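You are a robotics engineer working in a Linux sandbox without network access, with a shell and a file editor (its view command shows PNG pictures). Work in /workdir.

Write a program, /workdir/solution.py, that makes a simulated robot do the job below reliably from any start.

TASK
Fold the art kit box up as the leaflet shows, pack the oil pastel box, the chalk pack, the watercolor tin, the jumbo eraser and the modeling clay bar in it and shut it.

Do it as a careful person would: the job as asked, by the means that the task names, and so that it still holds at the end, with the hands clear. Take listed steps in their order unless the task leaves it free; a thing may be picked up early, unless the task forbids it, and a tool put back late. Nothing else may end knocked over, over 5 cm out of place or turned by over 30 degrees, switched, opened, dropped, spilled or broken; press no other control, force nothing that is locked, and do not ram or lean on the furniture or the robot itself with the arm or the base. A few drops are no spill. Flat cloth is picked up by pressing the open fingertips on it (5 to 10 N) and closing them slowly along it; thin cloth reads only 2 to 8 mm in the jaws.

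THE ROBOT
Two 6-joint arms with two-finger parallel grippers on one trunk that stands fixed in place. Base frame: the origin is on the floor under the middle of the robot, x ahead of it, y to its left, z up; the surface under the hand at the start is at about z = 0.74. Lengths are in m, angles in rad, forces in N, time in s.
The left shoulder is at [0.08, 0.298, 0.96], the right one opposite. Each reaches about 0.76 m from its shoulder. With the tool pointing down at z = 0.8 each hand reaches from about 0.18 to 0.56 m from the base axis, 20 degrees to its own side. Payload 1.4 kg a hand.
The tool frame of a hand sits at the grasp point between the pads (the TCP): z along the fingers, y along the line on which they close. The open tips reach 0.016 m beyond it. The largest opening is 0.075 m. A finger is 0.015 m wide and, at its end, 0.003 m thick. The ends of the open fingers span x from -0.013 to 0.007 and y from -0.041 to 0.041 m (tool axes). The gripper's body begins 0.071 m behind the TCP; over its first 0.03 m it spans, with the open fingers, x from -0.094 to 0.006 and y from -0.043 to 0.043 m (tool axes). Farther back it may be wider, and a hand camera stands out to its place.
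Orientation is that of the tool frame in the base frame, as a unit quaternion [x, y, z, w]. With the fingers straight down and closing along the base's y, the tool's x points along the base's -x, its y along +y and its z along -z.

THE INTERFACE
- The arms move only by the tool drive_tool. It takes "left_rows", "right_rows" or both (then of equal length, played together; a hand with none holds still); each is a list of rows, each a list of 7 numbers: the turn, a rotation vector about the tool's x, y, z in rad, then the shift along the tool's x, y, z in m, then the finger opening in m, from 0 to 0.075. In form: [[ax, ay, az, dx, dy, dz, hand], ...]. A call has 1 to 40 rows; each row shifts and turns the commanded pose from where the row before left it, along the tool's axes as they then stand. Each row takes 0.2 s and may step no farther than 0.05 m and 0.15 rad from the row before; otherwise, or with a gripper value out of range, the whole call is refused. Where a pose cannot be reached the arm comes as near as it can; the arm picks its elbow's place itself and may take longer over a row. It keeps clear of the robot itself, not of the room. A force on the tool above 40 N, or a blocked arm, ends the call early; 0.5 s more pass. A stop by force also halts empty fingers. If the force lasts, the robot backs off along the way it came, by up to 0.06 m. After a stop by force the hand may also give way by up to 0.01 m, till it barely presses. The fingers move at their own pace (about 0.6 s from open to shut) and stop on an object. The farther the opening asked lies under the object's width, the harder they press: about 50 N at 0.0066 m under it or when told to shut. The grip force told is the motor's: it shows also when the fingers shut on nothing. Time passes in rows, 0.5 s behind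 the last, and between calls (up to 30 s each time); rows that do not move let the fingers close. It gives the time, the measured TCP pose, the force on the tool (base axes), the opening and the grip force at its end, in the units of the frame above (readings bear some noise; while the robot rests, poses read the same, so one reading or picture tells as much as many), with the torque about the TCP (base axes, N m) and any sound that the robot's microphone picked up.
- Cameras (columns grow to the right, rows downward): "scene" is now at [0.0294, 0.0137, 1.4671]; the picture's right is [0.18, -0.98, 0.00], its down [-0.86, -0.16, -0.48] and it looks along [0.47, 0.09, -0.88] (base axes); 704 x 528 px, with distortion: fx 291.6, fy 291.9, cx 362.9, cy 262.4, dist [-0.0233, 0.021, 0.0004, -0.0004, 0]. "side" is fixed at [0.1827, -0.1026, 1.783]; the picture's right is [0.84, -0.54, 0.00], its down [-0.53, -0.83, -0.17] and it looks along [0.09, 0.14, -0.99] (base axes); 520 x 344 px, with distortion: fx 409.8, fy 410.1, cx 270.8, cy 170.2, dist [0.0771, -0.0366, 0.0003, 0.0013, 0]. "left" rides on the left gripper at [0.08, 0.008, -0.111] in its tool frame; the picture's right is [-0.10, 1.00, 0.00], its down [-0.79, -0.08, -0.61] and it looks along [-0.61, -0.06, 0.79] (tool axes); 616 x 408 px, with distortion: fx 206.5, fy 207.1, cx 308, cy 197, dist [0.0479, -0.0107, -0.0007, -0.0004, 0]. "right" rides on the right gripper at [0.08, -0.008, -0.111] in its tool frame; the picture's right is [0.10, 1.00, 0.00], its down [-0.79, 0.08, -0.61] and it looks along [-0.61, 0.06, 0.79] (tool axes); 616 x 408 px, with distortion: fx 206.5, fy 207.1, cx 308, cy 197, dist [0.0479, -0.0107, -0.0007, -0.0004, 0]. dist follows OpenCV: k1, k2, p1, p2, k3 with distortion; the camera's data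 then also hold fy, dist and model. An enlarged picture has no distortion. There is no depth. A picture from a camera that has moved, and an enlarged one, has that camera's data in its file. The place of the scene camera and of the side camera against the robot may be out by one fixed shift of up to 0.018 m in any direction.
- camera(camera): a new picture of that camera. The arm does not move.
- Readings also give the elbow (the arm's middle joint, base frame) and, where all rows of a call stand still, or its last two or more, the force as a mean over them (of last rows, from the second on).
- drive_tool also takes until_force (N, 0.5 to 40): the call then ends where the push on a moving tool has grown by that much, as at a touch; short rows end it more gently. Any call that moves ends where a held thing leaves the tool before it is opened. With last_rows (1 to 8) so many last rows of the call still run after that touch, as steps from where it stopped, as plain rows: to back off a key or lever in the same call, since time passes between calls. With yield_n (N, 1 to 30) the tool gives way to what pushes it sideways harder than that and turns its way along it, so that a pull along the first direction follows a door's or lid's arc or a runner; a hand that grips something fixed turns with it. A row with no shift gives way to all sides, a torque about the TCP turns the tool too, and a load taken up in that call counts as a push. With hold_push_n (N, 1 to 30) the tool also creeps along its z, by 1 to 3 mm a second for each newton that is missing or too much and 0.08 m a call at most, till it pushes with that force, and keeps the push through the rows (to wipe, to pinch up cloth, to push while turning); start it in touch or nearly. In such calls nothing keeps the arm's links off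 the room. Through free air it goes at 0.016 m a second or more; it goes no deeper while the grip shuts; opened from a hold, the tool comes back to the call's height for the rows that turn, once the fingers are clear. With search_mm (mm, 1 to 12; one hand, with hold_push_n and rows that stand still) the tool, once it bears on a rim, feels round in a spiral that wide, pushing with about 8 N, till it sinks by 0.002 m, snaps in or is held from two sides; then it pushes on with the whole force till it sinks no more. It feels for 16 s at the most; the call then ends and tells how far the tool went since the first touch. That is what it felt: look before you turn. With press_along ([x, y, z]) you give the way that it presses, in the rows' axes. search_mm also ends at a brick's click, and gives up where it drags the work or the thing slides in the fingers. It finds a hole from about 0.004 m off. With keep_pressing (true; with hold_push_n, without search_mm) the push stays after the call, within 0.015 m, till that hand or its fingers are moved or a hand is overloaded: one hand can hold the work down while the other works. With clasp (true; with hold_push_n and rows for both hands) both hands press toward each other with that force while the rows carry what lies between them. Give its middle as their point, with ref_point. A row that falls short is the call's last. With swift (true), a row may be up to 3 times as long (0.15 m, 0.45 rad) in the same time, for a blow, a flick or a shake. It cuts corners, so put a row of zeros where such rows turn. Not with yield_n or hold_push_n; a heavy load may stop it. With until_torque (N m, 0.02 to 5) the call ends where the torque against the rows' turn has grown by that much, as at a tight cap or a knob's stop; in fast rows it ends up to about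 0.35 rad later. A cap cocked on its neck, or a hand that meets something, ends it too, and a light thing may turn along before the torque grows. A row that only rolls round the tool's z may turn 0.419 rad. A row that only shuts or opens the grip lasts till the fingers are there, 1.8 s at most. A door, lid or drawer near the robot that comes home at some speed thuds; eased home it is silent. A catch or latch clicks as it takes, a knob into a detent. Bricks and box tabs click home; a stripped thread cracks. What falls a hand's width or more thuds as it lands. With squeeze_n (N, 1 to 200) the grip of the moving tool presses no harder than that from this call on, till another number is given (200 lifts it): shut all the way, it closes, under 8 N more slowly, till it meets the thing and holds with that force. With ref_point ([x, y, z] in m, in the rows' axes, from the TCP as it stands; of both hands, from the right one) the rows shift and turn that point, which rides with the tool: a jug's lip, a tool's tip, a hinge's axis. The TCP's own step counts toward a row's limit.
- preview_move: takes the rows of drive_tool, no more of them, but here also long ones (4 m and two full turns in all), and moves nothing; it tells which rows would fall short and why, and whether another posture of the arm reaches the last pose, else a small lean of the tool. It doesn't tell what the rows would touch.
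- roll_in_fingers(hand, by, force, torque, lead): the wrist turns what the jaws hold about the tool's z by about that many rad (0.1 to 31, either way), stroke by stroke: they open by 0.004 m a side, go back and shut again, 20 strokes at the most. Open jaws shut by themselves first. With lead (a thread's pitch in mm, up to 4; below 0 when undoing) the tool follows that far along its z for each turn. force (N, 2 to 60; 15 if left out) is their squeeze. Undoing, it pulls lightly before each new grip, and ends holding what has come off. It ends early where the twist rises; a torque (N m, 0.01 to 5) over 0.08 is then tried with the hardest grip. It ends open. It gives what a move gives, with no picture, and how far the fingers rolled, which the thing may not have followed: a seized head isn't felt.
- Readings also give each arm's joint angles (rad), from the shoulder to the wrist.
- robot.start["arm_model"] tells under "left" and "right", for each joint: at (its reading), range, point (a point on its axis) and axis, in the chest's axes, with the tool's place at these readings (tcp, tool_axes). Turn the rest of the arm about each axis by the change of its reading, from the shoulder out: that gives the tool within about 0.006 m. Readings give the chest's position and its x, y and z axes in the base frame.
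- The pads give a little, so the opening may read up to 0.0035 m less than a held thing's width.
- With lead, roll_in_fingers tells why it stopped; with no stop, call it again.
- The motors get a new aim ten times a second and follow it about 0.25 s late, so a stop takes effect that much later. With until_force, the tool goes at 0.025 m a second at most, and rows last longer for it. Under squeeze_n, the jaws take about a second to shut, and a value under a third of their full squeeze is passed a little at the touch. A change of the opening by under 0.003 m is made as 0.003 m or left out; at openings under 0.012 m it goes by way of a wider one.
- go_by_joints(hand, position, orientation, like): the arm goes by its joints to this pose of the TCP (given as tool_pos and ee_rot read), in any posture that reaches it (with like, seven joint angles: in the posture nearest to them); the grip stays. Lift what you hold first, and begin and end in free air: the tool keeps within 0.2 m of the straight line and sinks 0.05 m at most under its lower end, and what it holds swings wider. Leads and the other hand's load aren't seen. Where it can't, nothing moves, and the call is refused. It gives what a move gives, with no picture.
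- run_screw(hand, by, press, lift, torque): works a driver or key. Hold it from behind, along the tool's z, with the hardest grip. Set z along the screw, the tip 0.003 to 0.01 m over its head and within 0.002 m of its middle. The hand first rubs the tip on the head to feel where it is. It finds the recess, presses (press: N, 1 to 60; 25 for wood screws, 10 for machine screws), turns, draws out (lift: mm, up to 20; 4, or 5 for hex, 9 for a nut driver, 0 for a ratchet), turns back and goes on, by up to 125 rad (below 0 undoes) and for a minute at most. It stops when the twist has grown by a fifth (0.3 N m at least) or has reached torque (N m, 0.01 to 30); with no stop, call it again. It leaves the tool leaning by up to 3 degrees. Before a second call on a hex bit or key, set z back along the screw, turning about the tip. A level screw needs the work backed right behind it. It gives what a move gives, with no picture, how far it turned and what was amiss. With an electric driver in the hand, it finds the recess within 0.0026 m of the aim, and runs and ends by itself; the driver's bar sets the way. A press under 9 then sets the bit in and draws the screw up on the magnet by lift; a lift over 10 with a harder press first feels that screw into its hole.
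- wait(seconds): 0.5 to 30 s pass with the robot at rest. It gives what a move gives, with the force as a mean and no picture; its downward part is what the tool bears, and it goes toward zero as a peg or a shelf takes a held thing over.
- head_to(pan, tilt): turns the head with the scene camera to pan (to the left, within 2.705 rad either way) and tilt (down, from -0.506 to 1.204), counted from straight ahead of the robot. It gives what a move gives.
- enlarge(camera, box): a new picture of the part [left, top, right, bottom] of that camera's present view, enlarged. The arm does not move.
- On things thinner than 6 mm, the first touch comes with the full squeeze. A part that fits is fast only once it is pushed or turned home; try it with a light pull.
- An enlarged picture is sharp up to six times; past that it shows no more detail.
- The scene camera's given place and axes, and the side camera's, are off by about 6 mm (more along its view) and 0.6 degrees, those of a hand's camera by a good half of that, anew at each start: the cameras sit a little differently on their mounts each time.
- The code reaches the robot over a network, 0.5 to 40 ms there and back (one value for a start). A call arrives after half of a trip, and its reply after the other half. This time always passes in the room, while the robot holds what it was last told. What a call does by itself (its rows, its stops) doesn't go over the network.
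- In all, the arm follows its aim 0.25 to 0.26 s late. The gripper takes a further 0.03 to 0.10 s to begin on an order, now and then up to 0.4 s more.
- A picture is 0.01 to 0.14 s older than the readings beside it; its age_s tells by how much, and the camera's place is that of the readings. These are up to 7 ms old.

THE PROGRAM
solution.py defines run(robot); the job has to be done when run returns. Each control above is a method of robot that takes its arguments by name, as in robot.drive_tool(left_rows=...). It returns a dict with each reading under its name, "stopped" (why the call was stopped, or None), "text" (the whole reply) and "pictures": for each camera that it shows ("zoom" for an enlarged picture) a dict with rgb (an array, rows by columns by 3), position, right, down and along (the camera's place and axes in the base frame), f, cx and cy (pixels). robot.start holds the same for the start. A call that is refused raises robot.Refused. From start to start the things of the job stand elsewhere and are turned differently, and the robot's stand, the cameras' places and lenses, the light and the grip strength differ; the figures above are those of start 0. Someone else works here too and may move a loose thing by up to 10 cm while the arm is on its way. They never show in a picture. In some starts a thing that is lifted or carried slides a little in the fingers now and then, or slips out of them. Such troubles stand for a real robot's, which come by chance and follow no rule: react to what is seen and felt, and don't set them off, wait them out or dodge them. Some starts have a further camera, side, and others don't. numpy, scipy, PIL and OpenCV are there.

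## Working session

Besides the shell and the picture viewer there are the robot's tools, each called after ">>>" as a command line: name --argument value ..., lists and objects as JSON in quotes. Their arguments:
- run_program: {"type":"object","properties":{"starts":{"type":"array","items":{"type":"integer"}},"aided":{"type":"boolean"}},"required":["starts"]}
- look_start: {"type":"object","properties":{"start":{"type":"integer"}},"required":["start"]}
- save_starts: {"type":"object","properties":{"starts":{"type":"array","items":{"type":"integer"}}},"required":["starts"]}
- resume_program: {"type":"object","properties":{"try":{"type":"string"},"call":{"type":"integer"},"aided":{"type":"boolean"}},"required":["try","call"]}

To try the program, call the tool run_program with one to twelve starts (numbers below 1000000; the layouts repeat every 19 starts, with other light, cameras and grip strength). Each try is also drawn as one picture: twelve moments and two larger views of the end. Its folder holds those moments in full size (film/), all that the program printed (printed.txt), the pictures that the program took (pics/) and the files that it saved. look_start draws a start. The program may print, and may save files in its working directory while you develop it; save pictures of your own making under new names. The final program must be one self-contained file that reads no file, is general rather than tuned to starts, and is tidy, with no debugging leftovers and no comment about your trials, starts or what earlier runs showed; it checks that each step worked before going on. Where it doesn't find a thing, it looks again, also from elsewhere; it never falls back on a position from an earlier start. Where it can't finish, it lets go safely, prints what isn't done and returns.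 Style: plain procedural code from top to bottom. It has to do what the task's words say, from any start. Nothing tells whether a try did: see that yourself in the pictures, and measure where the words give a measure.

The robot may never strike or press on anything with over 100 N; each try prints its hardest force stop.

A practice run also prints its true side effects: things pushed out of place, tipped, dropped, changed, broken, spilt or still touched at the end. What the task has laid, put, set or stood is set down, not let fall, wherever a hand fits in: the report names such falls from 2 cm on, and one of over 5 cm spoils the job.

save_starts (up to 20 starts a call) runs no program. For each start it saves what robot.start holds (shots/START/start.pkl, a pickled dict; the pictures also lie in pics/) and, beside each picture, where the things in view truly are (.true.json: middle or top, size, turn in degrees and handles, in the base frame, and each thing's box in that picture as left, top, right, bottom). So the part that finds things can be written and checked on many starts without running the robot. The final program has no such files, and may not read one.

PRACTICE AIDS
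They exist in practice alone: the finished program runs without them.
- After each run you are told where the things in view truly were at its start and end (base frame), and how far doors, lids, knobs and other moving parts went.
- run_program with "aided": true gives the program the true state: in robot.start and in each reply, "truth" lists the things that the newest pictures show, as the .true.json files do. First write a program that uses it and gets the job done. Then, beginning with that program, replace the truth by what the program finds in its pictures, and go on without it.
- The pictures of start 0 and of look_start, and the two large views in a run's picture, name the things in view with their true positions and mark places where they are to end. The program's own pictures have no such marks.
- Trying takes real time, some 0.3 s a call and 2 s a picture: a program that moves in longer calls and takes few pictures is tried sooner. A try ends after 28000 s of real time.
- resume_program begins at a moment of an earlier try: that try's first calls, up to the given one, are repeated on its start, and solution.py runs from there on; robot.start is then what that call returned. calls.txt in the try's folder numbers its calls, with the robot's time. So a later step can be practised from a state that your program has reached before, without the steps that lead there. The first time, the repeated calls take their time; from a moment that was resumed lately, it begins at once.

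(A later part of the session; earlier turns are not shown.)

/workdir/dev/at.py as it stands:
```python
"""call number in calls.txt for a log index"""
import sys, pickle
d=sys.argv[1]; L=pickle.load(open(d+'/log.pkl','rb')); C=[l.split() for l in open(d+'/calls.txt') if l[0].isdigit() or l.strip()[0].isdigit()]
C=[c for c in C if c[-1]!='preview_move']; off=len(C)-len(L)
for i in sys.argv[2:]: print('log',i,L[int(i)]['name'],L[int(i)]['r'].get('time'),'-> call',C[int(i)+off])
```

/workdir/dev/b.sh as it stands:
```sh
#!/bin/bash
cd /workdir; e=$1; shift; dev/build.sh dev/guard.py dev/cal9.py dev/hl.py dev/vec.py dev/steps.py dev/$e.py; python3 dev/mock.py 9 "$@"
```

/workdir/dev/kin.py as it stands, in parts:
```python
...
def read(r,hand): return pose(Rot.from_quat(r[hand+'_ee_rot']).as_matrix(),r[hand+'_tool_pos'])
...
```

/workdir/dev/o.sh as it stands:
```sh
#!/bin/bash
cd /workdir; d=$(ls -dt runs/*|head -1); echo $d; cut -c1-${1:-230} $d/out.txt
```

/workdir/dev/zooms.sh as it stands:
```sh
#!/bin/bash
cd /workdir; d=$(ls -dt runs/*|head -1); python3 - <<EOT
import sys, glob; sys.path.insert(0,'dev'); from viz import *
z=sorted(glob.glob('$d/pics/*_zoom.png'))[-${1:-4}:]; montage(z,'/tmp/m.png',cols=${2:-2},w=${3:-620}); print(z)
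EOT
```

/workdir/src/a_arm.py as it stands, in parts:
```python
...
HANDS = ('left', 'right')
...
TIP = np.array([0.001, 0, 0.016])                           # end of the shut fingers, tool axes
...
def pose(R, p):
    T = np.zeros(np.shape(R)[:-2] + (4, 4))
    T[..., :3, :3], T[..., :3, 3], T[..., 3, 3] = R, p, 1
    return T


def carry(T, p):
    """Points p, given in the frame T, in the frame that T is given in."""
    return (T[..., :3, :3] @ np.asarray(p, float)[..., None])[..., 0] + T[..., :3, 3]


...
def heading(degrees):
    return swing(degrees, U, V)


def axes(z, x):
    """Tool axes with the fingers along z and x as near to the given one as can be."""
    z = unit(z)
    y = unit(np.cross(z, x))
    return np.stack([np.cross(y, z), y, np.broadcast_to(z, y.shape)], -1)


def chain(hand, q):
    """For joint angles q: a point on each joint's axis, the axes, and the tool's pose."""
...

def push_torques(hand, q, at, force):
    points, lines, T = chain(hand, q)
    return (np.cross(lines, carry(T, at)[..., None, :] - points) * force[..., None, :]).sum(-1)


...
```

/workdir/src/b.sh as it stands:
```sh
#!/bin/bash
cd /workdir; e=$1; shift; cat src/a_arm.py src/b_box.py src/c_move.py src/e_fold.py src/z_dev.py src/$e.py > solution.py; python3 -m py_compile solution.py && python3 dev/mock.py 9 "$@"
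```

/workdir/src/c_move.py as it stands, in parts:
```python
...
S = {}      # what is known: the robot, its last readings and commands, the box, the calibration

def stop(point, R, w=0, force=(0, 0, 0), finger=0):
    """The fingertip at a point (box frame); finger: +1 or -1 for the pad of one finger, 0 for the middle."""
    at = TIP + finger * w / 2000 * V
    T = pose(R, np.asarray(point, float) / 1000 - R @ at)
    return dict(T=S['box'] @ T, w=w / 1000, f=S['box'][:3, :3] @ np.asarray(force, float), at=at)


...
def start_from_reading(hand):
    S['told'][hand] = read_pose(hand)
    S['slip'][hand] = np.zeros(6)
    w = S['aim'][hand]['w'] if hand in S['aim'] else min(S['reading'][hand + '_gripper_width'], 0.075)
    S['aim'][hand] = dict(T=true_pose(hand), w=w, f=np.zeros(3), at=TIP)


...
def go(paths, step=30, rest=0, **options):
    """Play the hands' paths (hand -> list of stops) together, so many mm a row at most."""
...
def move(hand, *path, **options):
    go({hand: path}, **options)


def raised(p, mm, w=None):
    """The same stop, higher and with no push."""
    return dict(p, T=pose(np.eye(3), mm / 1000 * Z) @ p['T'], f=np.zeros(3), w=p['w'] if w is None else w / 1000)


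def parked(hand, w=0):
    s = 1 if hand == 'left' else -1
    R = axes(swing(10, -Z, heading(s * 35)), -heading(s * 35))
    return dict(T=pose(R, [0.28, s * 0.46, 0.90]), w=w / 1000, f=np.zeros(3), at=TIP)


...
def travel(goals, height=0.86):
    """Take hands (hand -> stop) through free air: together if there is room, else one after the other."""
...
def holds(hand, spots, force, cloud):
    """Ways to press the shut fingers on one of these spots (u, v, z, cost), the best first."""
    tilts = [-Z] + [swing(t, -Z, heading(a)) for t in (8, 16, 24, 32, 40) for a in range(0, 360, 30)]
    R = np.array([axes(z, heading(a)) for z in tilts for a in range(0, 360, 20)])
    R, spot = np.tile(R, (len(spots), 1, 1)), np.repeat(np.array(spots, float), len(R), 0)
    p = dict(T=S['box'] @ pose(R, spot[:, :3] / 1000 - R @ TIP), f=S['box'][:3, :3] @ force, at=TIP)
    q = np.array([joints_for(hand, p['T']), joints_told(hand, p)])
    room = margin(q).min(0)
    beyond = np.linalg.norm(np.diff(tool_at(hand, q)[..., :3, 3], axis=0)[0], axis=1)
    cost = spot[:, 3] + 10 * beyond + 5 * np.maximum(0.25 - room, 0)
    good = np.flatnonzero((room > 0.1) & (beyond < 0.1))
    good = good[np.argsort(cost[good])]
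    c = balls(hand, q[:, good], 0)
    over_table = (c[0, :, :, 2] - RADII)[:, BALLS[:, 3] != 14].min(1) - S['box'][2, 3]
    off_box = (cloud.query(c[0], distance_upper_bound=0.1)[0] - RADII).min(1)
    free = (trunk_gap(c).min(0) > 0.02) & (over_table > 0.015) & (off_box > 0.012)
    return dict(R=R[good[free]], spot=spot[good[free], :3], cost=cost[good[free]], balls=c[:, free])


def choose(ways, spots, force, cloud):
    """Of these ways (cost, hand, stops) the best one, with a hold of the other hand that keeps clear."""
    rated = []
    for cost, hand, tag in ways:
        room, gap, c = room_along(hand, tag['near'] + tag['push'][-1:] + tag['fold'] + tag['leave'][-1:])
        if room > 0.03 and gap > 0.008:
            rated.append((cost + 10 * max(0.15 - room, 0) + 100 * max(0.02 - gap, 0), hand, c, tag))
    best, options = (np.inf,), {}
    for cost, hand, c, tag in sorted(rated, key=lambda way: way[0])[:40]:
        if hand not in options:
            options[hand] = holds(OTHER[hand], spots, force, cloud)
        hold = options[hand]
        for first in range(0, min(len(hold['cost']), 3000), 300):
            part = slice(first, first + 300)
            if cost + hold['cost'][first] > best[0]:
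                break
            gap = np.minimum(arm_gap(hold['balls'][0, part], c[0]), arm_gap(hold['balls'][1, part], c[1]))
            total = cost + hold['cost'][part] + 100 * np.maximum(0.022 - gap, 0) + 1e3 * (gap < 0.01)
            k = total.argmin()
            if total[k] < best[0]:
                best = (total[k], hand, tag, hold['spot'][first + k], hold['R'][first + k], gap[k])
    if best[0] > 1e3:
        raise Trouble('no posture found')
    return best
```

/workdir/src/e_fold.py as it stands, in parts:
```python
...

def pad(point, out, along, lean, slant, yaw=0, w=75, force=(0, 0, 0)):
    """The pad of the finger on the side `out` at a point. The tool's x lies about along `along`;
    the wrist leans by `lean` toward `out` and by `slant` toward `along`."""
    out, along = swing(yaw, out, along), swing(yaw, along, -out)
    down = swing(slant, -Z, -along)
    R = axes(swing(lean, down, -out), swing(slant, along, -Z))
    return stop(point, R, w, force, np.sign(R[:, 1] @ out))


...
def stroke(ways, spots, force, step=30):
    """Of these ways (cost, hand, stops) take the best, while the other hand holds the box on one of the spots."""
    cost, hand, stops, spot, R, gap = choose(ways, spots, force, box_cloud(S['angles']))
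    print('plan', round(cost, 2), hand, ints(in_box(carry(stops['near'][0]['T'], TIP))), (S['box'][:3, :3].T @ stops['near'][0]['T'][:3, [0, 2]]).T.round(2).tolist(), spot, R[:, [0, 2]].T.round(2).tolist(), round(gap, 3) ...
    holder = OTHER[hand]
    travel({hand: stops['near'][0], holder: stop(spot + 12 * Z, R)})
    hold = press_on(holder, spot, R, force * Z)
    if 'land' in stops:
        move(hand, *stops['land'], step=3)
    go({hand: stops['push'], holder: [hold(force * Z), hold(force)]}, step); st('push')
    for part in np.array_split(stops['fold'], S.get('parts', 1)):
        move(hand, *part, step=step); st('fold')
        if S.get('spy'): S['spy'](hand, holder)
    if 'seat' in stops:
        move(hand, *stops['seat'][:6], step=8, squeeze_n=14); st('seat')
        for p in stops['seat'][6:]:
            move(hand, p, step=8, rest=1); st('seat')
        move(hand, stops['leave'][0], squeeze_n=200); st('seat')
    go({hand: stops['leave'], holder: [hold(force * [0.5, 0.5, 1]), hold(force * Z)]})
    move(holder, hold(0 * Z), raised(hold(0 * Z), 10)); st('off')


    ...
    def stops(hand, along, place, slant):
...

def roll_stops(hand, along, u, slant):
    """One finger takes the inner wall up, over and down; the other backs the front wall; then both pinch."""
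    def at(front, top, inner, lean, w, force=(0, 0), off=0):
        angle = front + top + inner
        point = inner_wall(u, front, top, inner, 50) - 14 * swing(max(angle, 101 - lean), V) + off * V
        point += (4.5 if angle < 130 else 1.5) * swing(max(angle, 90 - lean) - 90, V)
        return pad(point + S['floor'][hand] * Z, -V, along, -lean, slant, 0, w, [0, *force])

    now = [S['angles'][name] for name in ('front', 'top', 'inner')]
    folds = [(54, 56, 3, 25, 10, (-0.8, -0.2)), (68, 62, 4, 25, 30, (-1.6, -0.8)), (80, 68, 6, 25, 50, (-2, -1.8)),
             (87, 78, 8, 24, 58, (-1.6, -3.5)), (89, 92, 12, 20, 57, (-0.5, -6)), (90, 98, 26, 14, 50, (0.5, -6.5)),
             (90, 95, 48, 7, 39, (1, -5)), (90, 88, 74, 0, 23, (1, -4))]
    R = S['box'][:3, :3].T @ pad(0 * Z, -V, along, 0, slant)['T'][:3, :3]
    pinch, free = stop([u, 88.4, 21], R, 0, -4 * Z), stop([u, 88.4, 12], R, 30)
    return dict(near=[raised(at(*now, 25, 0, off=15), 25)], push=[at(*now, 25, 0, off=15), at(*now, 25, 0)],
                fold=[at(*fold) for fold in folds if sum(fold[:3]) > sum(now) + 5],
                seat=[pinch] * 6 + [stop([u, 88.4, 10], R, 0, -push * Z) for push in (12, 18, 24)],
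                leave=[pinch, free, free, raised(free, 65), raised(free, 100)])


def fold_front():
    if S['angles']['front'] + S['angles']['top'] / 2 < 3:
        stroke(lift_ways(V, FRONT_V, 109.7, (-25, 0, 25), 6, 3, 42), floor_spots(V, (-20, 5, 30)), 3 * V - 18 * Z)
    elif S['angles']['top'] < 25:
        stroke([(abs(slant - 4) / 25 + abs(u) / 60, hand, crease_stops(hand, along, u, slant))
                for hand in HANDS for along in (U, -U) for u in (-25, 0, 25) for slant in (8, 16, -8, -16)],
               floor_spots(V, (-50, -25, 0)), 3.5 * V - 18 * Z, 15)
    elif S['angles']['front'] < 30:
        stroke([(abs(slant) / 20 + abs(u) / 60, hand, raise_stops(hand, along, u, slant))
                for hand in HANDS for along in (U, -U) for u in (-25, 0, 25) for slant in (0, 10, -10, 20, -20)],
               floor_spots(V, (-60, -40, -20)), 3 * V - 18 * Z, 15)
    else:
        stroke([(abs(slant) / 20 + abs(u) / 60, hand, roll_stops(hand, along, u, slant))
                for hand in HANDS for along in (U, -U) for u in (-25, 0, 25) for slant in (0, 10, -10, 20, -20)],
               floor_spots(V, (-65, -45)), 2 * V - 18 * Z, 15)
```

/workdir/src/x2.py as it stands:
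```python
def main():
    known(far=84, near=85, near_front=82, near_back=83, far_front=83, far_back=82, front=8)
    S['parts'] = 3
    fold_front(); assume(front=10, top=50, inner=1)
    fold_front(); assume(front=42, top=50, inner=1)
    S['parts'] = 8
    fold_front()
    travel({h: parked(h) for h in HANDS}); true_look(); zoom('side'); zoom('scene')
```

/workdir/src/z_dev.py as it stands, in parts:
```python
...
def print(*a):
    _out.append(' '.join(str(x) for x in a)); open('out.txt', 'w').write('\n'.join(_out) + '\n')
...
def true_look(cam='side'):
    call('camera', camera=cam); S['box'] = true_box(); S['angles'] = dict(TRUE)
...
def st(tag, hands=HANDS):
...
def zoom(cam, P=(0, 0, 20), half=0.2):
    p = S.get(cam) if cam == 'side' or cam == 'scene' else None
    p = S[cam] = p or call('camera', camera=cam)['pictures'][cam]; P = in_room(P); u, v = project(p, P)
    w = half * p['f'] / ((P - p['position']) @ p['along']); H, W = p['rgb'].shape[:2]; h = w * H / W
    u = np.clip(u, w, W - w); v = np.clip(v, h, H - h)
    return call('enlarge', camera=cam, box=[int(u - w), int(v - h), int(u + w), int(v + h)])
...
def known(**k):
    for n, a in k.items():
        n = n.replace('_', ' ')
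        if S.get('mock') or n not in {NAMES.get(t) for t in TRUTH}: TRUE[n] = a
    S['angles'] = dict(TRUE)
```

```bash
cd /workdir; python3 - <<'E'
import re
a=open('src/a_arm.py').read()
a=a.replace('''def push_torques(hand, q, at, force):
    points, lines, T = chain(hand, q)
    return (np.cross(lines, carry(T, at)[..., None, :] - points) * force[..., None, :]).sum(-1)''','''def push_torques(hand, q, at, load):
    """Joint torques for a force at the tool point `at` and a moment (six numbers)."""
    points, lines, T = chain(hand, q)
    arms = np.cross(lines, carry(T, at)[..., None, :] - points)
    return (np.concatenate([arms, lines], -1) * load[..., None, :]).sum(-1)''')
open('src/a_arm.py','w').write(a)
c=open('src/c_move.py').read()
c=c.replace('''def stop(point, R, w=0, force=(0, 0, 0), finger=0):
    """The fingertip at a point (box frame); finger: +1 or -1 for the pad of one finger, 0 for the middle."""
    at = TIP + finger * w / 2000 * V
    T = pose(R, np.asarray(point, float) / 1000 - R @ at)
    return dict(T=S['box'] @ T, w=w / 1000, f=S['box'][:3, :3] @ np.asarray(force, float), at=at)''','''def stop(point, R, w=0, force=(0, 0, 0), finger=0, other=(0, 0, 0)):
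    """The fingertip at a point (box frame); finger: +1 or -1 for the pad of one finger, 0 for the middle.
    `other` is the force that the other finger exerts."""
    at = TIP + finger * w / 2000 * V
    T = pose(R, np.asarray(point, float) / 1000 - R @ at)
    load = np.array([np.add(force, other), np.cross(-finger * w / 1000 * R[:, 1], other)])
    return dict(T=S['box'] @ T, w=w / 1000, f=(load @ S['box'][:3, :3].T).ravel(), at=at)''')
c=c.replace("f=np.zeros(3)","f=np.zeros(6)").replace("f=S['box'][:3, :3] @ force, at=TIP)","f=np.r_[S['box'][:3, :3] @ force, 0, 0, 0], at=TIP)")
open('src/c_move.py','w').write(c)
e=open('src/e_fold.py').read()
e=e.replace("def pad(point, out, along, lean, slant, yaw=0, w=75, force=(0, 0, 0)):","def pad(point, out, along, lean, slant, yaw=0, w=75, force=(0, 0, 0), other=(0, 0, 0)):")
e=e.replace("return stop(point, R, w, force, np.sign(R[:, 1] @ out))","return stop(point, R, w, force, np.sign(R[:, 1] @ out), other)")
i=e.index('def roll_stops'); j=e.index('def fold_front')
e=e[:i]+'''def roll_stops(hand, along, u, slant):
    """The outer finger stands the front wall up and backs it; the inner one takes the inner wall over and down."""
    def at(v, z, lean, w, push=0, other=(0, 0), down=0):
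        return pad([u, v, z + S['floor'][hand]], V, along, lean, slant, 0, w, [0, -push, -down], [0, *other])

    pinch, free = at(93, 30, 0, 0, 3, down=4), at(103, 25, 0, 30)
    return dict(near=[at(178, 60, 47, 50)], push=[at(178, 36, 47, 50), at(162, 36, 47, 50)],
                fold=[at(135, 36, 47, 50, 0, (-1.5, -0.3)), at(110, 35, 47, 50, 0, (-2, -1.5)),
                      at(93, 34, 47, 50, 5, (-1.5, -1)), at(93, 34, 37, 49, 4, (-0.5, -3)),
                      at(93, 33, 27, 48, 2.5, (0, -5.5)), at(93, 32, 14, 42, 3, (3, -8)),
                      at(93, 30, 3, 28, 9, (7, -6.5)), at(93, 29, 0, 16, 13, (10, -4))],
                seat=[pinch] * 6 + [at(93, 20, 0, 0, 2, down=push) for push in (12, 18, 24)],
                leave=[pinch, free, free, raised(free, 50), raised(free, 85)])


'''+e[j:]
open('src/e_fold.py','w').write(e)
open('src/x2.py','w').write('''def main():
    known(far=83, near=84, near_front=82, near_back=83, far_front=83, far_back=82, front=43, top=55)
    S['parts'] = 8
    fold_front()
    travel({h: parked(h) for h in HANDS}); true_look(); zoom('side'); zoom('scene')
''')
E
src/b.sh x2 runs/065_start9 20
```

```text
plan 0.85 left [-25 161 78] [[-1.0, -0.0, 0.0], [-0.0, -0.73, -0.68]] [  0. -45.   3.] [[-0.77, 0.64, 0.0], [-0.0, -0.0, -1.0]] 0.024
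call 22 {'ARMS': np.float64(0.007)}
mock ok 27 calls 30 s
```

```bash
cd /workdir; sed -i "s/tag\['fold'\] + tag\['leave'\]\[-1:\])/tag['fold'] + tag.get('seat', [])[-1:] + tag['leave'][-1:])/" src/c_move.py; src/b.sh x2 runs/065_start9 20
```

```text
plan 0.85 left [-25 161 78] [[-1.0, -0.0, 0.0], [-0.0, -0.73, -0.68]] [  0. -45.   3.] [[-0.77, 0.64, 0.0], [-0.0, -0.0, -1.0]] 0.024
call 22 {'ARMS': np.float64(0.007)}
mock ok 27 calls 30 s
```

>>> resume_program --try "runs/065_start9" --call 256 --aided true

```text
start 9: the program ran to its end; ended at 380 s after 46 calls; force stops 0; side effects: none; picture: runs/066_start9/film.png
truly, at the start (base frame, m): art kit box middle [0.394, -0.123, 0.741], turned 172.0 degrees; oil pastel box middle [0.494, 0.243, 0.754], turned -76.0 degrees; art kit box inside top [0.394, -0.125, 0.743], turned 172.0 degrees; chalk pack middle [0.416, 0.239, 0.755], turned -80.0 degrees; watercolor tin middle [0.347, 0.213, 0.753], turned -76.0 degrees; jumbo eraser middle [0.281, 0.212, 0.754], turned -80.0 degrees; modeling clay bar middle [0.227, 0.188, 0.755], turned -76.0 degrees; art kit box right side middle [0.257, -0.105, 0.741], turned to 0.0 degrees (shut 90.0, open 0.0); art kit box right front ear middle [0.273, 0.012, 0.741], turned to -0.0 degrees (shut 90.0, open 0.0); art kit box front wall middle [0.41, -0.006, 0.741], turned to -0.0 degrees (shut 90.0, open 0.0); art kit box wall top middle [0.414, 0.024, 0.741], turned to -0.0 degrees (shut 90.0, open 0.0); supplies mat middle [0.366, 0.223, 0.742], turned -78.0 degrees; art kit box right back ear middle [0.242, -0.221, 0.741], turned to 0.0 degrees (shut 90.0, open 0.0); art kit box inner wall middle [0.418, 0.053, 0.741], turned to -0.0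 degrees (shut 90.0, open 0.0); art kit box back wall middle [0.378, -0.24, 0.741], turned to -0.0 degrees (shut 90.0, open 0.0); art kit box left front ear middle [0.546, -0.025, 0.741], turned to -0.0 degrees (shut 90.0, open 0.0)
truly, at the end (base frame, m): art kit box middle [0.395, -0.121, 0.741], turned 171.0 degrees; oil pastel box middle [0.494, 0.243, 0.754], turned -76.0 degrees; art kit box inside top [0.394, -0.123, 0.743], turned 171.0 degrees; chalk pack middle [0.416, 0.239, 0.755], turned -80.0 degrees; watercolor tin middle [0.347, 0.213, 0.753], turned -76.0 degrees; jumbo eraser middle [0.281, 0.212, 0.754], turned -80.0 degrees; modeling clay bar middle [0.227, 0.188, 0.755], turned -76.0 degrees; art kit box lid flap middle [0.344, -0.457, 0.742], turned to 0.0 degrees (shut 90.0, open 0.0); art kit box right lid wing middle [0.233, -0.334, 0.742], turned to 0.0 degrees (shut 90.0, open 0.0); art kit box lid middle [0.36, -0.35, 0.742], turned to -0.1 degrees (shut 90.0, open 0.0); art kit box left lid wing middle [0.486, -0.372, 0.742], turned to 0.0 degrees (shut 90.0, open 0.0); art kit box back wall middle [0.377, -0.238, 0.742], turned to 0.1 degrees (shut 90.0, open 0.0); art kit box right back ear middle [0.299, -0.2, 0.769], turned to 83.0 degrees (shut 90.0, open 0.0); supplies mat middle [0.366, 0.223, 0.742], turned -78.0 degrees; art kit box left back ear middle [0.465, -0.225, 0.77], turned to 81.6 degrees (shut 90.0, open 0.0); art kit box right side middle [0.283, -0.104, 0.768], turned to 87.9 degrees (shut 90.0, open 0.0)
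truly, parts that move: art kit box right side turns from 90 (shut) to 0 (open) degrees: 0 at the start, 0 to 90.6 on the way, 87.9 at the end; art kit box right front ear turns from 90 (shut) to 0 (open) degrees: -0 at the start, -0 to 99.9 on the way, 85.6 at the end; art kit box front wall turns from 90 (shut) to 0 (open) degrees: -0 at the start, -0 to 91.4 on the way, 51.4 at the end; art kit box wall top turns from 90 (shut) to 0 (open) degrees: -0 at the start, -0.2 to 111.1 on the way, 56.4 at the end; art kit box right back ear turns from 90 (shut) to 0 (open) degrees: 0 at the start, 0 to 83.1 on the way, 83 at the end; art kit box inner wall turns from 90 (shut) to 0 (open) degrees: -0 at the start, -0 to 60.8 on the way, 33.7 at the end; art kit box back wall turns from 90 (shut) to 0 (open) degrees: -0 at the start, -0 to 0.1 on the way, 0.1 at the end; art kit box left front ear turns from 90 (shut) to 0 (open) degrees: -0 at the start, -0 to 102.1 on the way, 89.6 at the end
```

```bash
cd /workdir; dev/o.sh; dev/zooms.sh 2
```

```text
runs/066_start9
plan 0.85 left [-25 161 78] [[-1.0, -0.0, 0.0], [-0.0, -0.73, -0.68]] [  0. -45.   3.] [[-0.77, 0.64, 0.0], [-0.0, -0.0, -1.0]] 0.024
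6 push |l [-29 161 34] e[-4 -1 -2] F[-0 1 1] w50 |r [-0 -46 2] e[-0 -1 3] F[-0 2 -18] w0 |box [-0 0 1] -9 0 far=83 near=84 far_front=83 near_front=82 far_back=82 near_back=83 front=43 top=53 inner=1
7 fold |l [-25 132 38] e[-0 -3 2] F[0 -1 -1] w50 |r [-0 -46 2] e[-0 -1 3] F[-0 2 -18] w0 |box [-0 0 1] -9 0 near=83 near_front=84 front=60 top=62
8 fold |l [-26 109 34] e[-1 -1 -1] F[-0 -1 -1] w50 |r [-0 -46 2] e[-0 -1 3] F[-0 2 -18] w0 |box [-0 0 1] -9 0 far_front=86 near_front=87 front=75 top=70
9 fold |l [-25 88 36] e[-0 -5 2] F[-0 -5 -1] w51 |r [-0 -46 2] e[-0 -1 3] F[-0 2 -18] w0 |box [-0 0 1] -9 0 far_front=100 near_front=98 front=91 top=57
10 fold |l [-26 90 37] e[-1 -3 3] F[0 -4 -5] w50 |r [-0 -46 2] e[-0 -1 3] F[-0 2 -18] w0 |box [-0 0 1] -9 0 far_front=101 near_front=100 top=61 inner=9
11 fold |l [-26 91 38] e[-1 -2 5] F[0 -2 -8] w47 |r [-0 -46 2] e[-0 -1 3] F[-0 2 -18] w0 |box [-0 0 1] -9 0 near=86 near_front=99 top=73
12 fold |l [-25 95 31] e[-0 2 -1] F[0 1 -9] w42 |r [-0 -46 2] e[-0 -1 3] F[-0 2 -18] w0 |box [-0 0 1] -9 0 near=91 far_front=94 near_front=93 top=99 inner=16
13 fold |l [-26 90 32] e[-1 -3 2] F[0 -1 -8] w28 |r [-0 -46 2] e[-0 -1 3] F[-0 2 -18] w0 |box [1 0 1] -9 0 inner=36
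14 fold |l [-26 89 32] e[-1 -4 3] F[0 -2 -5] w17 |r [-0 -46 2] e[-0 -1 3] F[-0 2 -18] w0 |box [1 0 1] -9 0 far_front=92 near_front=92 inner=59
15 seat |l [-24 83 33] e[1 -10 3] F[0 -2 -6] w17 |r [-0 -46 2] e[-0 -1 3] F[-0 2 -18] w0 |box [1 0 1] -9 0 far_front=90 near_front=90
16 seat |l [-24 83 33] e[1 -10 13] F[1 -1 -16] w17 |r [-0 -46 2] e[-0 -1 3] F[-0 2 -18] w0 |box [1 0 1] -9 0 
17 seat |l [-24 83 33] e[1 -10 13] F[1 -1 -21] w17 |r [0 -46 2] e[0 -1 3] F[-0 2 -18] w0 |box [1 0 1] -9 0 
18 seat |l [-25 83 31] e[-0 -10 11] F[1 -1 -27] w18 |r [0 -46 2] e[0 -1 3] F[-0 2 -18] w0 |box [1 0 1] -9 0 
19 seat |l [-25 82 31] e[0 -11 1] F[0 -1 -4] w17 |r [-0 -46 2] e[-0 -1 3] F[-0 2 -18] w0 |box [1 0 1] -9 0 front=90 top=98 inner=61
21 off |l [-27 103 104] e[-2 -0 -6] F[0 0 2] w30 |r [-3 -47 7] e[-3 -2 -2] F[0 0 1] w0 |box [1 0 1] -9 0 far=85 near=88 near_front=86 front=51 top=56 inner=34
box 0.395 -0.121 -9 far=85 near=88 far_front=90 near_front=86 far_back=82 near_back=83 front=51 top=56 inner=34
['runs/066_start9/pics/344_zoom.png', 'runs/066_start9/pics/346_zoom.png']
```

```bash
cd /workdir; python3 - <<'E'
e=open('src/e_fold.py').read()
i=e.index("    if 'seat' in stops:"); j=e.index("    go({hand: stops['leave'], holder")
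e=e[:i]+'''    if 'seat' in stops:
        for p in stops['seat']:
            move(hand, p, step=8, rest=3); st('seat')
'''+e[j:]
e=e.replace("seat=[pinch] * 6 + [at(93, 20, 0, 0, 2, down=push) for push in (12, 18, 24)],","seat=[at(93, 29, 0, 0, 2)] + [at(93, 29, 0, 0, 2, down=push) for push in (8, 16, 24)],")
e=e.replace("at(93, 30, 3, 28, 9, (7, -6.5)), at(93, 29, 0, 16, 13, (10, -4))],","at(93, 30, 3, 28, 9, (7, -6.5)), at(93, 29, 0, 16, 12, (10, -3))],")
open('src/e_fold.py','w').write(e)
E
sed -i "s/S\['parts'\] = 8/S['parts'] = 2/" src/x2.py; src/b.sh x2 runs/065_start9 20
```

```text
plan 0.83 left [-25 161 78] [[-1.0, -0.0, 0.0], [-0.0, -0.73, -0.68]] [  0. -45.   3.] [[-1.0, 0.0, 0.0], [0.0, 0.14, -0.99]] 0.024
mock ok 20 calls 28 s
```

>>> resume_program --try "runs/065_start9" --call 256 --aided true

```text
start 9: the program ran to its end; ended at 376 s after 32 calls; force stops 0; side effects: none; picture: runs/067_start9/film.png
truly, at the start (base frame, m): art kit box middle [0.394, -0.123, 0.741], turned 172.0 degrees; oil pastel box middle [0.494, 0.243, 0.754], turned -76.0 degrees; art kit box inside top [0.394, -0.125, 0.743], turned 172.0 degrees; chalk pack middle [0.416, 0.239, 0.755], turned -80.0 degrees; watercolor tin middle [0.347, 0.213, 0.753], turned -76.0 degrees; jumbo eraser middle [0.281, 0.212, 0.754], turned -80.0 degrees; modeling clay bar middle [0.227, 0.188, 0.755], turned -76.0 degrees; art kit box right side middle [0.257, -0.105, 0.741], turned to 0.0 degrees (shut 90.0, open 0.0); art kit box right front ear middle [0.273, 0.012, 0.741], turned to -0.0 degrees (shut 90.0, open 0.0); art kit box front wall middle [0.41, -0.006, 0.741], turned to -0.0 degrees (shut 90.0, open 0.0); art kit box wall top middle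 [0.414, 0.024, 0.741], turned to -0.0 degrees (shut 90.0, open 0.0); supplies mat middle [0.366, 0.223, 0.742], turned -78.0 degrees; art kit box right back ear middle [0.242, -0.221, 0.741], turned to 0.0 degrees (shut 90.0, open 0.0); art kit box inner wall middle [0.418, 0.053, 0.741], turned to -0.0 degrees (shut 90.0, open 0.0); art kit box back wall middle [0.378, -0.24, 0.741], turned to -0.0 degrees (shut 90.0, open 0.0); art kit box left front ear middle [0.546, -0.025, 0.741], turned to -0.0 degrees (shut 90.0, open 0.0)
truly, at the end (base frame, m): art kit box middle [0.395, -0.121, 0.741], turned 171.0 degrees; oil pastel box middle [0.494, 0.243, 0.754], turned -76.0 degrees; art kit box inside top [0.394, -0.123, 0.743], turned 171.0 degrees; chalk pack middle [0.416, 0.239, 0.755], turned -80.0 degrees; watercolor tin middle [0.347, 0.213, 0.753], turned -76.0 degrees; jumbo eraser middle [0.281, 0.212, 0.754], turned -80.0 degrees; modeling clay bar middle [0.227, 0.188, 0.755], turned -76.0 degrees; art kit box lid flap middle [0.344, -0.457, 0.742], turned to 0.0 degrees (shut 90.0, open 0.0); art kit box right lid wing middle [0.233, -0.335, 0.742], turned to 0.0 degrees (shut 90.0, open 0.0); art kit box lid middle [0.36, -0.35, 0.742], turned to -0.1 degrees (shut 90.0, open 0.0); art kit box left lid wing middle [0.486, -0.372, 0.742], turned to 0.0 degrees (shut 90.0, open 0.0); art kit box back wall middle [0.377, -0.238, 0.742], turned to 0.1 degrees (shut 90.0, open 0.0); art kit box right back ear middle [0.299, -0.2, 0.769], turned to 83.0 degrees (shut 90.0, open 0.0); supplies mat middle [0.366, 0.223, 0.742], turned -78.0 degrees; art kit box left back ear middle [0.465, -0.225, 0.77], turned to 81.6 degrees (shut 90.0, open 0.0); art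 kit box right side middle [0.283, -0.105, 0.768], turned to 87.9 degrees (shut 90.0, open 0.0)
truly, parts that move: art kit box right side turns from 90 (shut) to 0 (open) degrees: 0 at the start, 0 to 87.9 on the way, 87.9 at the end; art kit box right front ear turns from 90 (shut) to 0 (open) degrees: -0 at the start, -0 to 99.8 on the way, 85.4 at the end; art kit box front wall turns from 90 (shut) to 0 (open) degrees: -0 at the start, -0 to 91.3 on the way, 49.9 at the end; art kit box wall top turns from 90 (shut) to 0 (open) degrees: -0 at the start, -0 to 97.6 on the way, 56.5 at the end; art kit box right back ear turns from 90 (shut) to 0 (open) degrees: 0 at the start, 0 to 83.1 on the way, 83 at the end; art kit box inner wall turns from 90 (shut) to 0 (open) degrees: -0 at the start, -0 to 77.1 on the way, 43.8 at the end; art kit box back wall turns from 90 (shut) to 0 (open) degrees: -0 at the start, -0 to 0.1 on the way, 0.1 at the end; art kit box left front ear turns from 90 (shut) to 0 (open) degrees: -0 at the start, -0 to 101.3 on the way, 89.5 at the end
```

```bash
cd /workdir; dev/o.sh; dev/zooms.sh 2
```

```text
runs/067_start9
plan 0.83 left [-25 161 78] [[-1.0, -0.0, 0.0], [-0.0, -0.73, -0.68]] [  0. -45.   3.] [[-1.0, 0.0, 0.0], [0.0, 0.14, -0.99]] 0.024
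6 push |l [-29 162 34] e[-4 0 -2] F[0 0 1] w50 |r [-1 -46 2] e[-1 -1 3] F[-0 2 -18] w0 |box [-0 0 1] -9 0 far=83 near=84 far_front=83 near_front=82 far_back=82 near_back=83 front=43 top=53 inner=1
7 fold |l [-25 89 37] e[0 -4 3] F[0 -4 -4] w50 |r [-1 -46 2] e[-1 -1 3] F[-0 2 -18] w0 |box [-0 0 1] -9 0 far_front=101 near_front=100 front=91 top=62 inner=8
8 fold |l [-25 89 33] e[0 -4 4] F[0 -1 -5] w17 |r [-1 -46 2] e[-1 -1 3] F[-0 2 -18] w0 |box [-0 0 1] -9 0 far=91 far_front=91 near_front=91 front=90 top=98 inner=60
9 seat |l [-24 84 33] e[1 -9 4] F[0 -0 -2] w15 |r [-1 -47 2] e[-1 -2 3] F[-0 2 -18] w0 |box [-0 0 1] -9 0 far=90 far_front=90 near_front=90 front=89 top=89 inner=74
10 seat |l [-24 83 34] e[1 -10 5] F[0 -0 -9] w15 |r [-1 -47 2] e[-1 -2 3] F[-0 2 -18] w0 |box [-0 0 1] -9 0 
11 seat |l [-24 83 35] e[1 -10 6] F[0 -1 -17] w14 |r [-1 -47 2] e[-1 -2 3] F[-0 2 -18] w0 |box [-0 0 1] -9 0 top=88 inner=76
12 seat |l [-24 83 35] e[1 -10 6] F[0 -1 -25] w14 |r [-1 -47 2] e[-1 -2 3] F[-0 2 -18] w0 |box [-0 0 1] -9 0 
14 off |l [-27 103 106] e[-2 -0 -4] F[0 0 2] w30 |r [-5 -47 6] e[-5 -2 -3] F[1 0 2] w0 |box [1 0 1] -9 0 far=85 near=88 near_front=85 front=50 top=56 inner=44
box 0.395 -0.121 -9 far=85 near=88 far_front=90 near_front=85 far_back=82 near_back=83 front=50 top=56 inner=44
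['runs/067_start9/pics/331_zoom.png', 'runs/067_start9/pics/333_zoom.png']
```

```bash
cd /workdir; python3 - <<'E'
e=open('src/e_fold.py').read()
i=e.index('    pinch, free = at(93, 30'); j=e.index('def fold_front')
e=e[:i]+'''    pinch, free = at(89.5, 29, 0, 0), at(103, 27, 0, 30)
    return dict(near=[at(178, 60, 47, 50)], push=[at(178, 36, 47, 50), at(162, 36, 47, 50)],
                fold=[at(135, 36, 47, 50, 0, (-1.5, -0.3)), at(110, 35, 47, 50, 0, (-2, -1.5)),
                      at(93, 34, 47, 50, 5, (-1.5, -1)), at(93, 34, 37, 49, 4, (-0.5, -3)),
                      at(93, 33, 27, 48, 2.5, (0, -5.5)), at(93, 32, 14, 44, 3, (3, -8)),
                      at(93, 31, 0, 38, 7, (5, -7)), at(100, 30, -16, 34, 9, (7.5, -5))],
                seat=[at(99, 30, -16, 24, 9, (8, -2)), at(94, 30, -14, 10, 1), at(92, 29, -10, 0, 1), pinch, at(93, 29, 0, 8), at(94, 29, 0, 11), at(96, 29, 0, 15)],
                leave=[free, free, raised(free, 50), raised(free, 85)])


'''+e[j:]
open('src/e_fold.py','w').write(e)
E
src/b.sh x2 runs/065_start9 20
```

```text
plan 1.43 left [-28 161 78] [[-0.98, -0.0, -0.17], [0.12, -0.73, -0.67]] [  0. -65.   3.] [[-0.5, 0.86, 0.14], [-0.07, 0.12, -0.99]] 0.022
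call 10 {'ARMS': np.float64(0.008)}
mock ok 23 calls 29 s
```

>>> resume_program --try "runs/065_start9" --call 256 --aided true

```text
start 9: the program ran to its end; ended at 378 s after 38 calls; force stops 0; side effects: none; picture: runs/068_start9/film.png
truly, at the start (base frame, m): art kit box middle [0.394, -0.123, 0.741], turned 172.0 degrees; oil pastel box middle [0.494, 0.243, 0.754], turned -76.0 degrees; art kit box inside top [0.394, -0.125, 0.743], turned 172.0 degrees; chalk pack middle [0.416, 0.239, 0.755], turned -80.0 degrees; watercolor tin middle [0.347, 0.213, 0.753], turned -76.0 degrees; jumbo eraser middle [0.281, 0.212, 0.754], turned -80.0 degrees; modeling clay bar middle [0.227, 0.188, 0.755], turned -76.0 degrees; art kit box right side middle [0.257, -0.105, 0.741], turned to 0.0 degrees (shut 90.0, open 0.0); art kit box right front ear middle [0.273, 0.012, 0.741], turned to -0.0 degrees (shut 90.0, open 0.0); art kit box front wall middle [0.41, -0.006, 0.741], turned to -0.0 degrees (shut 90.0, open 0.0); art kit box wall top middle [0.414, 0.024, 0.741], turned to -0.0 degrees (shut 90.0, open 0.0); supplies mat middle [0.366, 0.223, 0.742], turned -78.0 degrees; art kit box right back ear middle [0.242, -0.221, 0.741], turned to 0.0 degrees (shut 90.0, open 0.0); art kit box inner wall middle [0.418, 0.053, 0.741], turned to -0.0 degrees (shut 90.0, open 0.0); art kit box back wall middle [0.378, -0.24, 0.741], turned to -0.0 degrees (shut 90.0, open 0.0); art kit box left front ear middle [0.546, -0.025, 0.741], turned to -0.0 degrees (shut 90.0, open 0.0)
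truly, at the end (base frame, m): art kit box middle [0.395, -0.121, 0.741], turned 171.0 degrees; oil pastel box middle [0.494, 0.243, 0.754], turned -76.0 degrees; art kit box inside top [0.394, -0.123, 0.743], turned 171.0 degrees; chalk pack middle [0.416, 0.239, 0.755], turned -80.0 degrees; watercolor tin middle [0.347, 0.213, 0.753], turned -76.0 degrees; jumbo eraser middle [0.281, 0.212, 0.754], turned -80.0 degrees; modeling clay bar middle [0.227, 0.188, 0.755], turned -76.0 degrees; art kit box lid flap middle [0.344, -0.458, 0.742], turned to 0.0 degrees (shut 90.0, open 0.0); art kit box right lid wing middle [0.233, -0.335, 0.742], turned to 0.0 degrees (shut 90.0, open 0.0); art kit box lid middle [0.36, -0.35, 0.742], turned to -0.1 degrees (shut 90.0, open 0.0); art kit box left lid wing middle [0.486, -0.373, 0.742], turned to 0.0 degrees (shut 90.0, open 0.0); art kit box back wall middle [0.377, -0.238, 0.742], turned to 0.1 degrees (shut 90.0, open 0.0); art kit box right back ear middle [0.3, -0.2, 0.768], turned to 83.0 degrees (shut 90.0, open 0.0); supplies mat middle [0.366, 0.223, 0.742], turned -78.0 degrees; art kit box left back ear middle [0.463, -0.225, 0.769], turned to 81.6 degrees (shut 90.0, open 0.0); art kit box right side middle [0.285, -0.105, 0.768], turned to 90.2 degrees (shut 90.0, open 0.0)
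truly, parts that move: art kit box right side turns from 90 (shut) to 0 (open) degrees: 0 at the start, 0 to 90.5 on the way, 90.2 at the end; art kit box right front ear turns from 90 (shut) to 0 (open) degrees: -0 at the start, -0 to 102.1 on the way, 89.6 at the end; art kit box front wall turns from 90 (shut) to 0 (open) degrees: -0 at the start, -0 to 91.6 on the way, 89.8 at the end; art kit box wall top turns from 90 (shut) to 0 (open) degrees: -0 at the start, -0 to 98.4 on the way, 69.6 at the end; art kit box right back ear turns from 90 (shut) to 0 (open) degrees: 0 at the start, 0 to 83.1 on the way, 83 at the end; art kit box inner wall turns from 90 (shut) to 0 (open) degrees: -0 at the start, -0 to 120.5 on the way, 108.7 at the end; art kit box back wall turns from 90 (shut) to 0 (open) degrees: -0 at the start, -0 to 3.7 on the way, 0.1 at the end; art kit box left front ear turns from 90 (shut) to 0 (open) degrees: -0 at the start, -0 to 100.2 on the way, 89.6 at the end
```

```bash
cd /workdir; dev/o.sh; dev/zooms.sh 2
```

```text
runs/068_start9
plan 1.43 left [-28 161 78] [[-0.98, -0.0, -0.17], [0.12, -0.73, -0.67]] [  0. -65.   3.] [[-0.5, 0.86, 0.14], [-0.07, 0.12, -0.99]] 0.022
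6 push |l [-26 162 36] e[-1 -0 0] F[-0 0 1] w50 |r [-1 -67 3] e[-1 -2 4] F[-0 2 -18] w0 |box [-0 0 1] -9 0 far=83 near=84 far_front=83 near_front=82 far_back=82 near_back=83 front=43 top=53 inner=1
7 fold |l [-28 90 40] e[-3 -3 6] F[1 -5 -7] w50 |r [-1 -67 3] e[-1 -2 4] F[-0 2 -18] w0 |box [-0 0 1] -8 0 near=83 far_front=100 near_front=102 front=92 top=56 inner=12
8 fold |l [-31 96 28] e[-6 -4 -2] F[1 -0 -4] w34 |r [-1 -67 3] e[-1 -2 4] F[-0 2 -18] w0 |box [-0 0 1] -8 0 near=90 far_front=92 near_front=92 front=90 top=98 inner=56
9 seat |l [-29 95 29] e[-4 -4 -1] F[1 0 -2] w27 |r [-1 -67 3] e[-1 -2 4] F[-0 3 -18] w0 |box [1 0 2] -9 0 top=88 inner=74
10 seat |l [-30 93 30] e[-5 -1 0] F[1 -1 -0] w14 |r [-1 -67 3] e[-1 -2 4] F[-0 3 -19] w0 |box [1 -1 3] -9 1 far_front=90 near_front=90 top=70 inner=110 back=1
11 seat |l [-30 85 38] e[-5 -7 9] F[2 0 -3] w9 |r [-1 -67 4] e[-1 -2 5] F[-0 3 -19] w0 |box [1 -1 7] -9 4 top=60 inner=120 back=4
12 seat |l [-29 88 26] e[-4 -2 -3] F[1 0 -0] w8 |r [-0 -67 3] e[-0 -2 4] F[-0 3 -19] w0 |box [1 -1 1] -9 0 top=59 inner=120 back=0
13 seat |l [-28 92 27] e[-3 -1 -2] F[1 0 0] w9 |r [-0 -67 3] e[-0 -2 4] F[-0 3 -19] w0 |box [1 -1 1] -9 0 top=70 inner=110
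14 seat |l [-27 92 28] e[-2 -2 -1] F[1 0 -1] w11 |r [-0 -67 3] e[-0 -2 4] F[-0 3 -19] w0 |box [1 0 1] -9 0 inner=109
15 seat |l [-26 94 28] e[-1 -2 -1] F[0 0 -0] w15 |r [-0 -67 3] e[-0 -2 4] F[-0 3 -19] w0 |box [1 0 1] -9 0 
17 off |l [-27 102 109] e[-2 -1 -3] F[0 0 0] w30 |r [-2 -68 7] e[-2 -3 -2] F[0 0 -0] w0 |box [1 0 1] -9 0 far=88
box 0.395 -0.121 -9 far=88 near=90 far_front=90 near_front=90 far_back=82 near_back=83 front=90 top=70 inner=109
['runs/068_start9/pics/337_zoom.png', 'runs/068_start9/pics/339_zoom.png']
```

View /tmp/m.png

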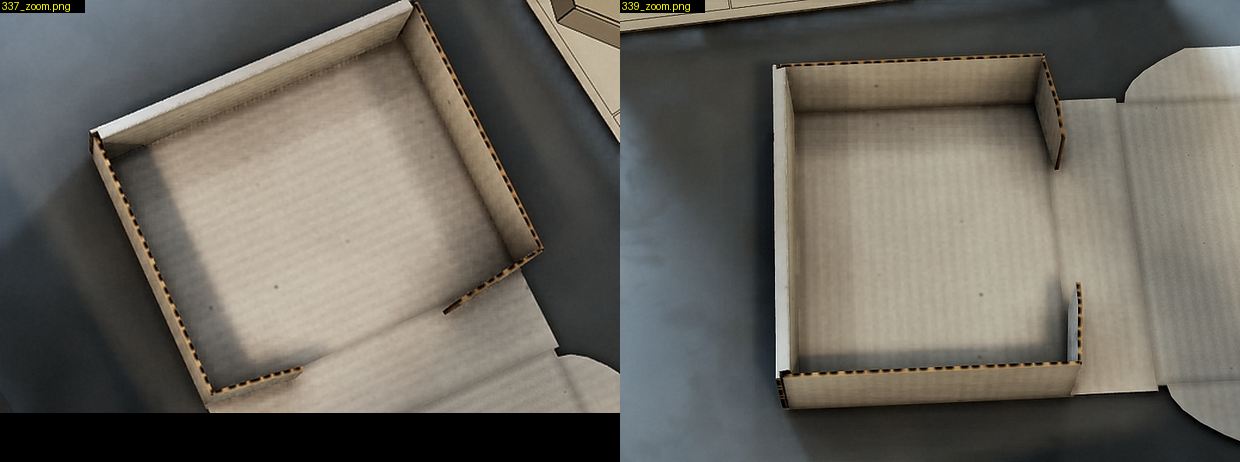

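```bash
cd /workdir; python3 - <<'E'
import pickle
L=pickle.load(open('runs/068_start9/log.pkl','rb'))
for i in (10,11,13):
    r=L[i]['r']; print(i,[k for k in r if k not in('truth',)][-8:]); print(r['text'][:900]); print()
print([ (t['name'],t.get('now')) for t in L[-1]['r']['truth'] if 'now' in t])
E
cat runs/068_start9/printed.txt | head
```

```text
10 ['right_gripper_width', 'right_grasp_force', 'right_joint angles', 'right_elbow', "left joints allow a turn about the tool's z of", 'chest position', 'chest axes', 'head pan, tilt']
time: 362.6
left_tool_pos: [0.3756, -0.0356, 0.7886]
left_ee_rot: [0.077, 0.986, 0.116, 0.088]
left_force: [1.2, 0.5, 1.0]
left_mean force: [3.44, -2.5, 0.65]
left_moment: [-0.47, 0.09, -0.12]
left_gripper_width: 0.0136
left_grasp_force: 24.7
left_joint angles: [0.86, 1.103, 0.0, 0.908, 1.169, 1.861, 0.709]
left_elbow: [0.227, 0.1059, 1.079]
right_tool_pos: [0.3823, -0.1925, 0.7587]
right_ee_rot: [0.567, 0.82, 0.033, -0.072]
right_force: [-1.5, -1.1, 20.4]
right_mean force: [-2.13, -1.21, 19.33]
right_moment: [-0.08, -0.07, 0.03]
right_gripper_width: 0.0
right_grasp_force: 43.2
right_joint angles: [0.126, 0.656, 0.0, 1.944, 0.606, 1.426, 1.33]
right_elbow: [0.2401, -0.2769, 1.1688]
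left joints allow a turn about the tool's z of: [2.793, -1.222]
chest position: [-0.0001, 0.0001, 0.96]
chest axes: [[1.0, 0.0, 0.0003], [0.0, 1.0, -0.0002], [-0.0003, 0.0002, 1.0]]
head pan, tilt: [-0.201, 1.

11 ['right_gripper_width', 'right_grasp_force', 'right_joint angles', 'right_elbow', "left joints allow a turn about the tool's z of", 'chest position', 'chest axes', 'head pan, tilt']
time: 363.9
left_tool_pos: [0.3761, -0.0368, 0.7967]
left_ee_rot: [0.078, 0.991, 0.068, 0.085]
left_force: [-1.5, 2.4, 3.2]
left_mean force: [0.02, 0.66, 2.55]
left_moment: [-0.97, -0.13, -0.08]
left_gripper_width: 0.0088
left_grasp_force: 56.1
left_joint angles: [0.836, 1.011, 0.0, 1.042, 1.058, 1.787, 0.675]
left_elbow: [0.223, 0.1189, 1.0998]
right_tool_pos: [0.3823, -0.1927, 0.7594]
right_ee_rot: [0.567, 0.82, 0.032, -0.072]
right_force: [-1.9, -1.9, 20.1]
right_mean force: [-1.85, -1.43, 19.69]
right_moment: [-0.12, -0.13, 0.04]
right_gripper_width: 0.0
right_grasp_force: 42.9
right_joint angles: [0.126, 0.654, 0.0, 1.943, 0.609, 1.426, 1.33]
right_elbow: [0.239, -0.277, 1.1693]
left joints allow a turn about the tool's z of: [2.793, -1.396]
chest position: [-0.0002, 0.0002, 0.96]
chest axes: [[1.0, 0.0, 0.0004], [0.0, 1.0, -0.0002], [-0.0004, 0.0002, 1.0]]
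head pan, tilt: [-0.201, 

13 ['right_gripper_width', 'right_grasp_force', 'right_joint angles', 'right_elbow', "left joints allow a turn about the tool's z of", 'chest position', 'chest axes', 'head pan, tilt']
time: 366.9
left_tool_pos: [0.3786, -0.0326, 0.7859]
left_ee_rot: [0.082, 0.993, -0.004, 0.084]
left_force: [4.3, -5.3, -1.9]
left_mean force: [-0.68, 0.28, -0.63]
left_moment: [-0.04, 0.14, 0.02]
left_gripper_width: 0.0088
left_grasp_force: 16.7
left_joint angles: [0.789, 0.913, 0.0, 1.267, 0.829, 1.674, 0.618]
left_elbow: [0.221, 0.1378, 1.1221]
right_tool_pos: [0.3826, -0.1925, 0.7587]
right_ee_rot: [0.566, 0.82, 0.032, -0.073]
right_force: [-1.9, -1.3, 19.6]
right_mean force: [-1.54, -1.42, 19.29]
right_moment: [-0.14, -0.14, 0.05]
right_gripper_width: 0.0
right_grasp_force: 43.3
right_joint angles: [0.126, 0.658, 0.0, 1.943, 0.606, 1.424, 1.33]
right_elbow: [0.24, -0.277, 1.1691]
left joints allow a turn about the tool's z of: [2.793, -1.396]
chest position: [-0.0001, 0.0001, 0.96]
chest axes: [[1.0, 0.0, 0.0003], [0.0, 1.0, -0.0001], [-0.0003, 0.0001, 1.0]]
head pan, tilt: [-0.201,

[('art kit box lid flap', 0.0), ('art kit box right lid wing', 0.0), ('art kit box lid', -0.1), ('art kit box left lid wing', 0.0), ('art kit box back wall', 0.1), ('art kit box right back ear', 83.0), ('art kit box left back ear', 81.6), ('art kit box right side', 90.2)]
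```

```bash
cd /workdir; python3 dev/at.py runs/068_start9 17; cat > src/x5.py <<'E'
def main():
    known(far=88, near=90, near_front=90, near_back=83, far_front=90, far_back=82, front=90, top=70, inner=109)
    R = S['box'][:3, :3].T @ axes(-Z, -heading(-30))
    travel({'left': stop([-30, 87, 70], R), 'right': parked('right')})
    move('left', *[stop([-30, 87, z], R) for z in (67, 64.5, 62, 59.5, 57)]); st('land', ['left'])
    for f in (5, 10, 15, 20, 25, 30, 35):
        move('left', stop([-30, 87, 57], R, force=-f * Z), rest=2); st(f, ['left'])
    move('left', stop([-30, 87, 57], R), stop([-30, 87, 80], R)); st('up', ['left'])
    travel({h: parked(h) for h in HANDS}); true_look(); zoom('side'); zoom('scene')
E
src/b.sh x5 runs/068_start9 17
```

```text
log 17 drive_tool 373.2 -> call ['287', '373.2', 's', 'drive_tool']
mock ok 19 calls 22 s
```

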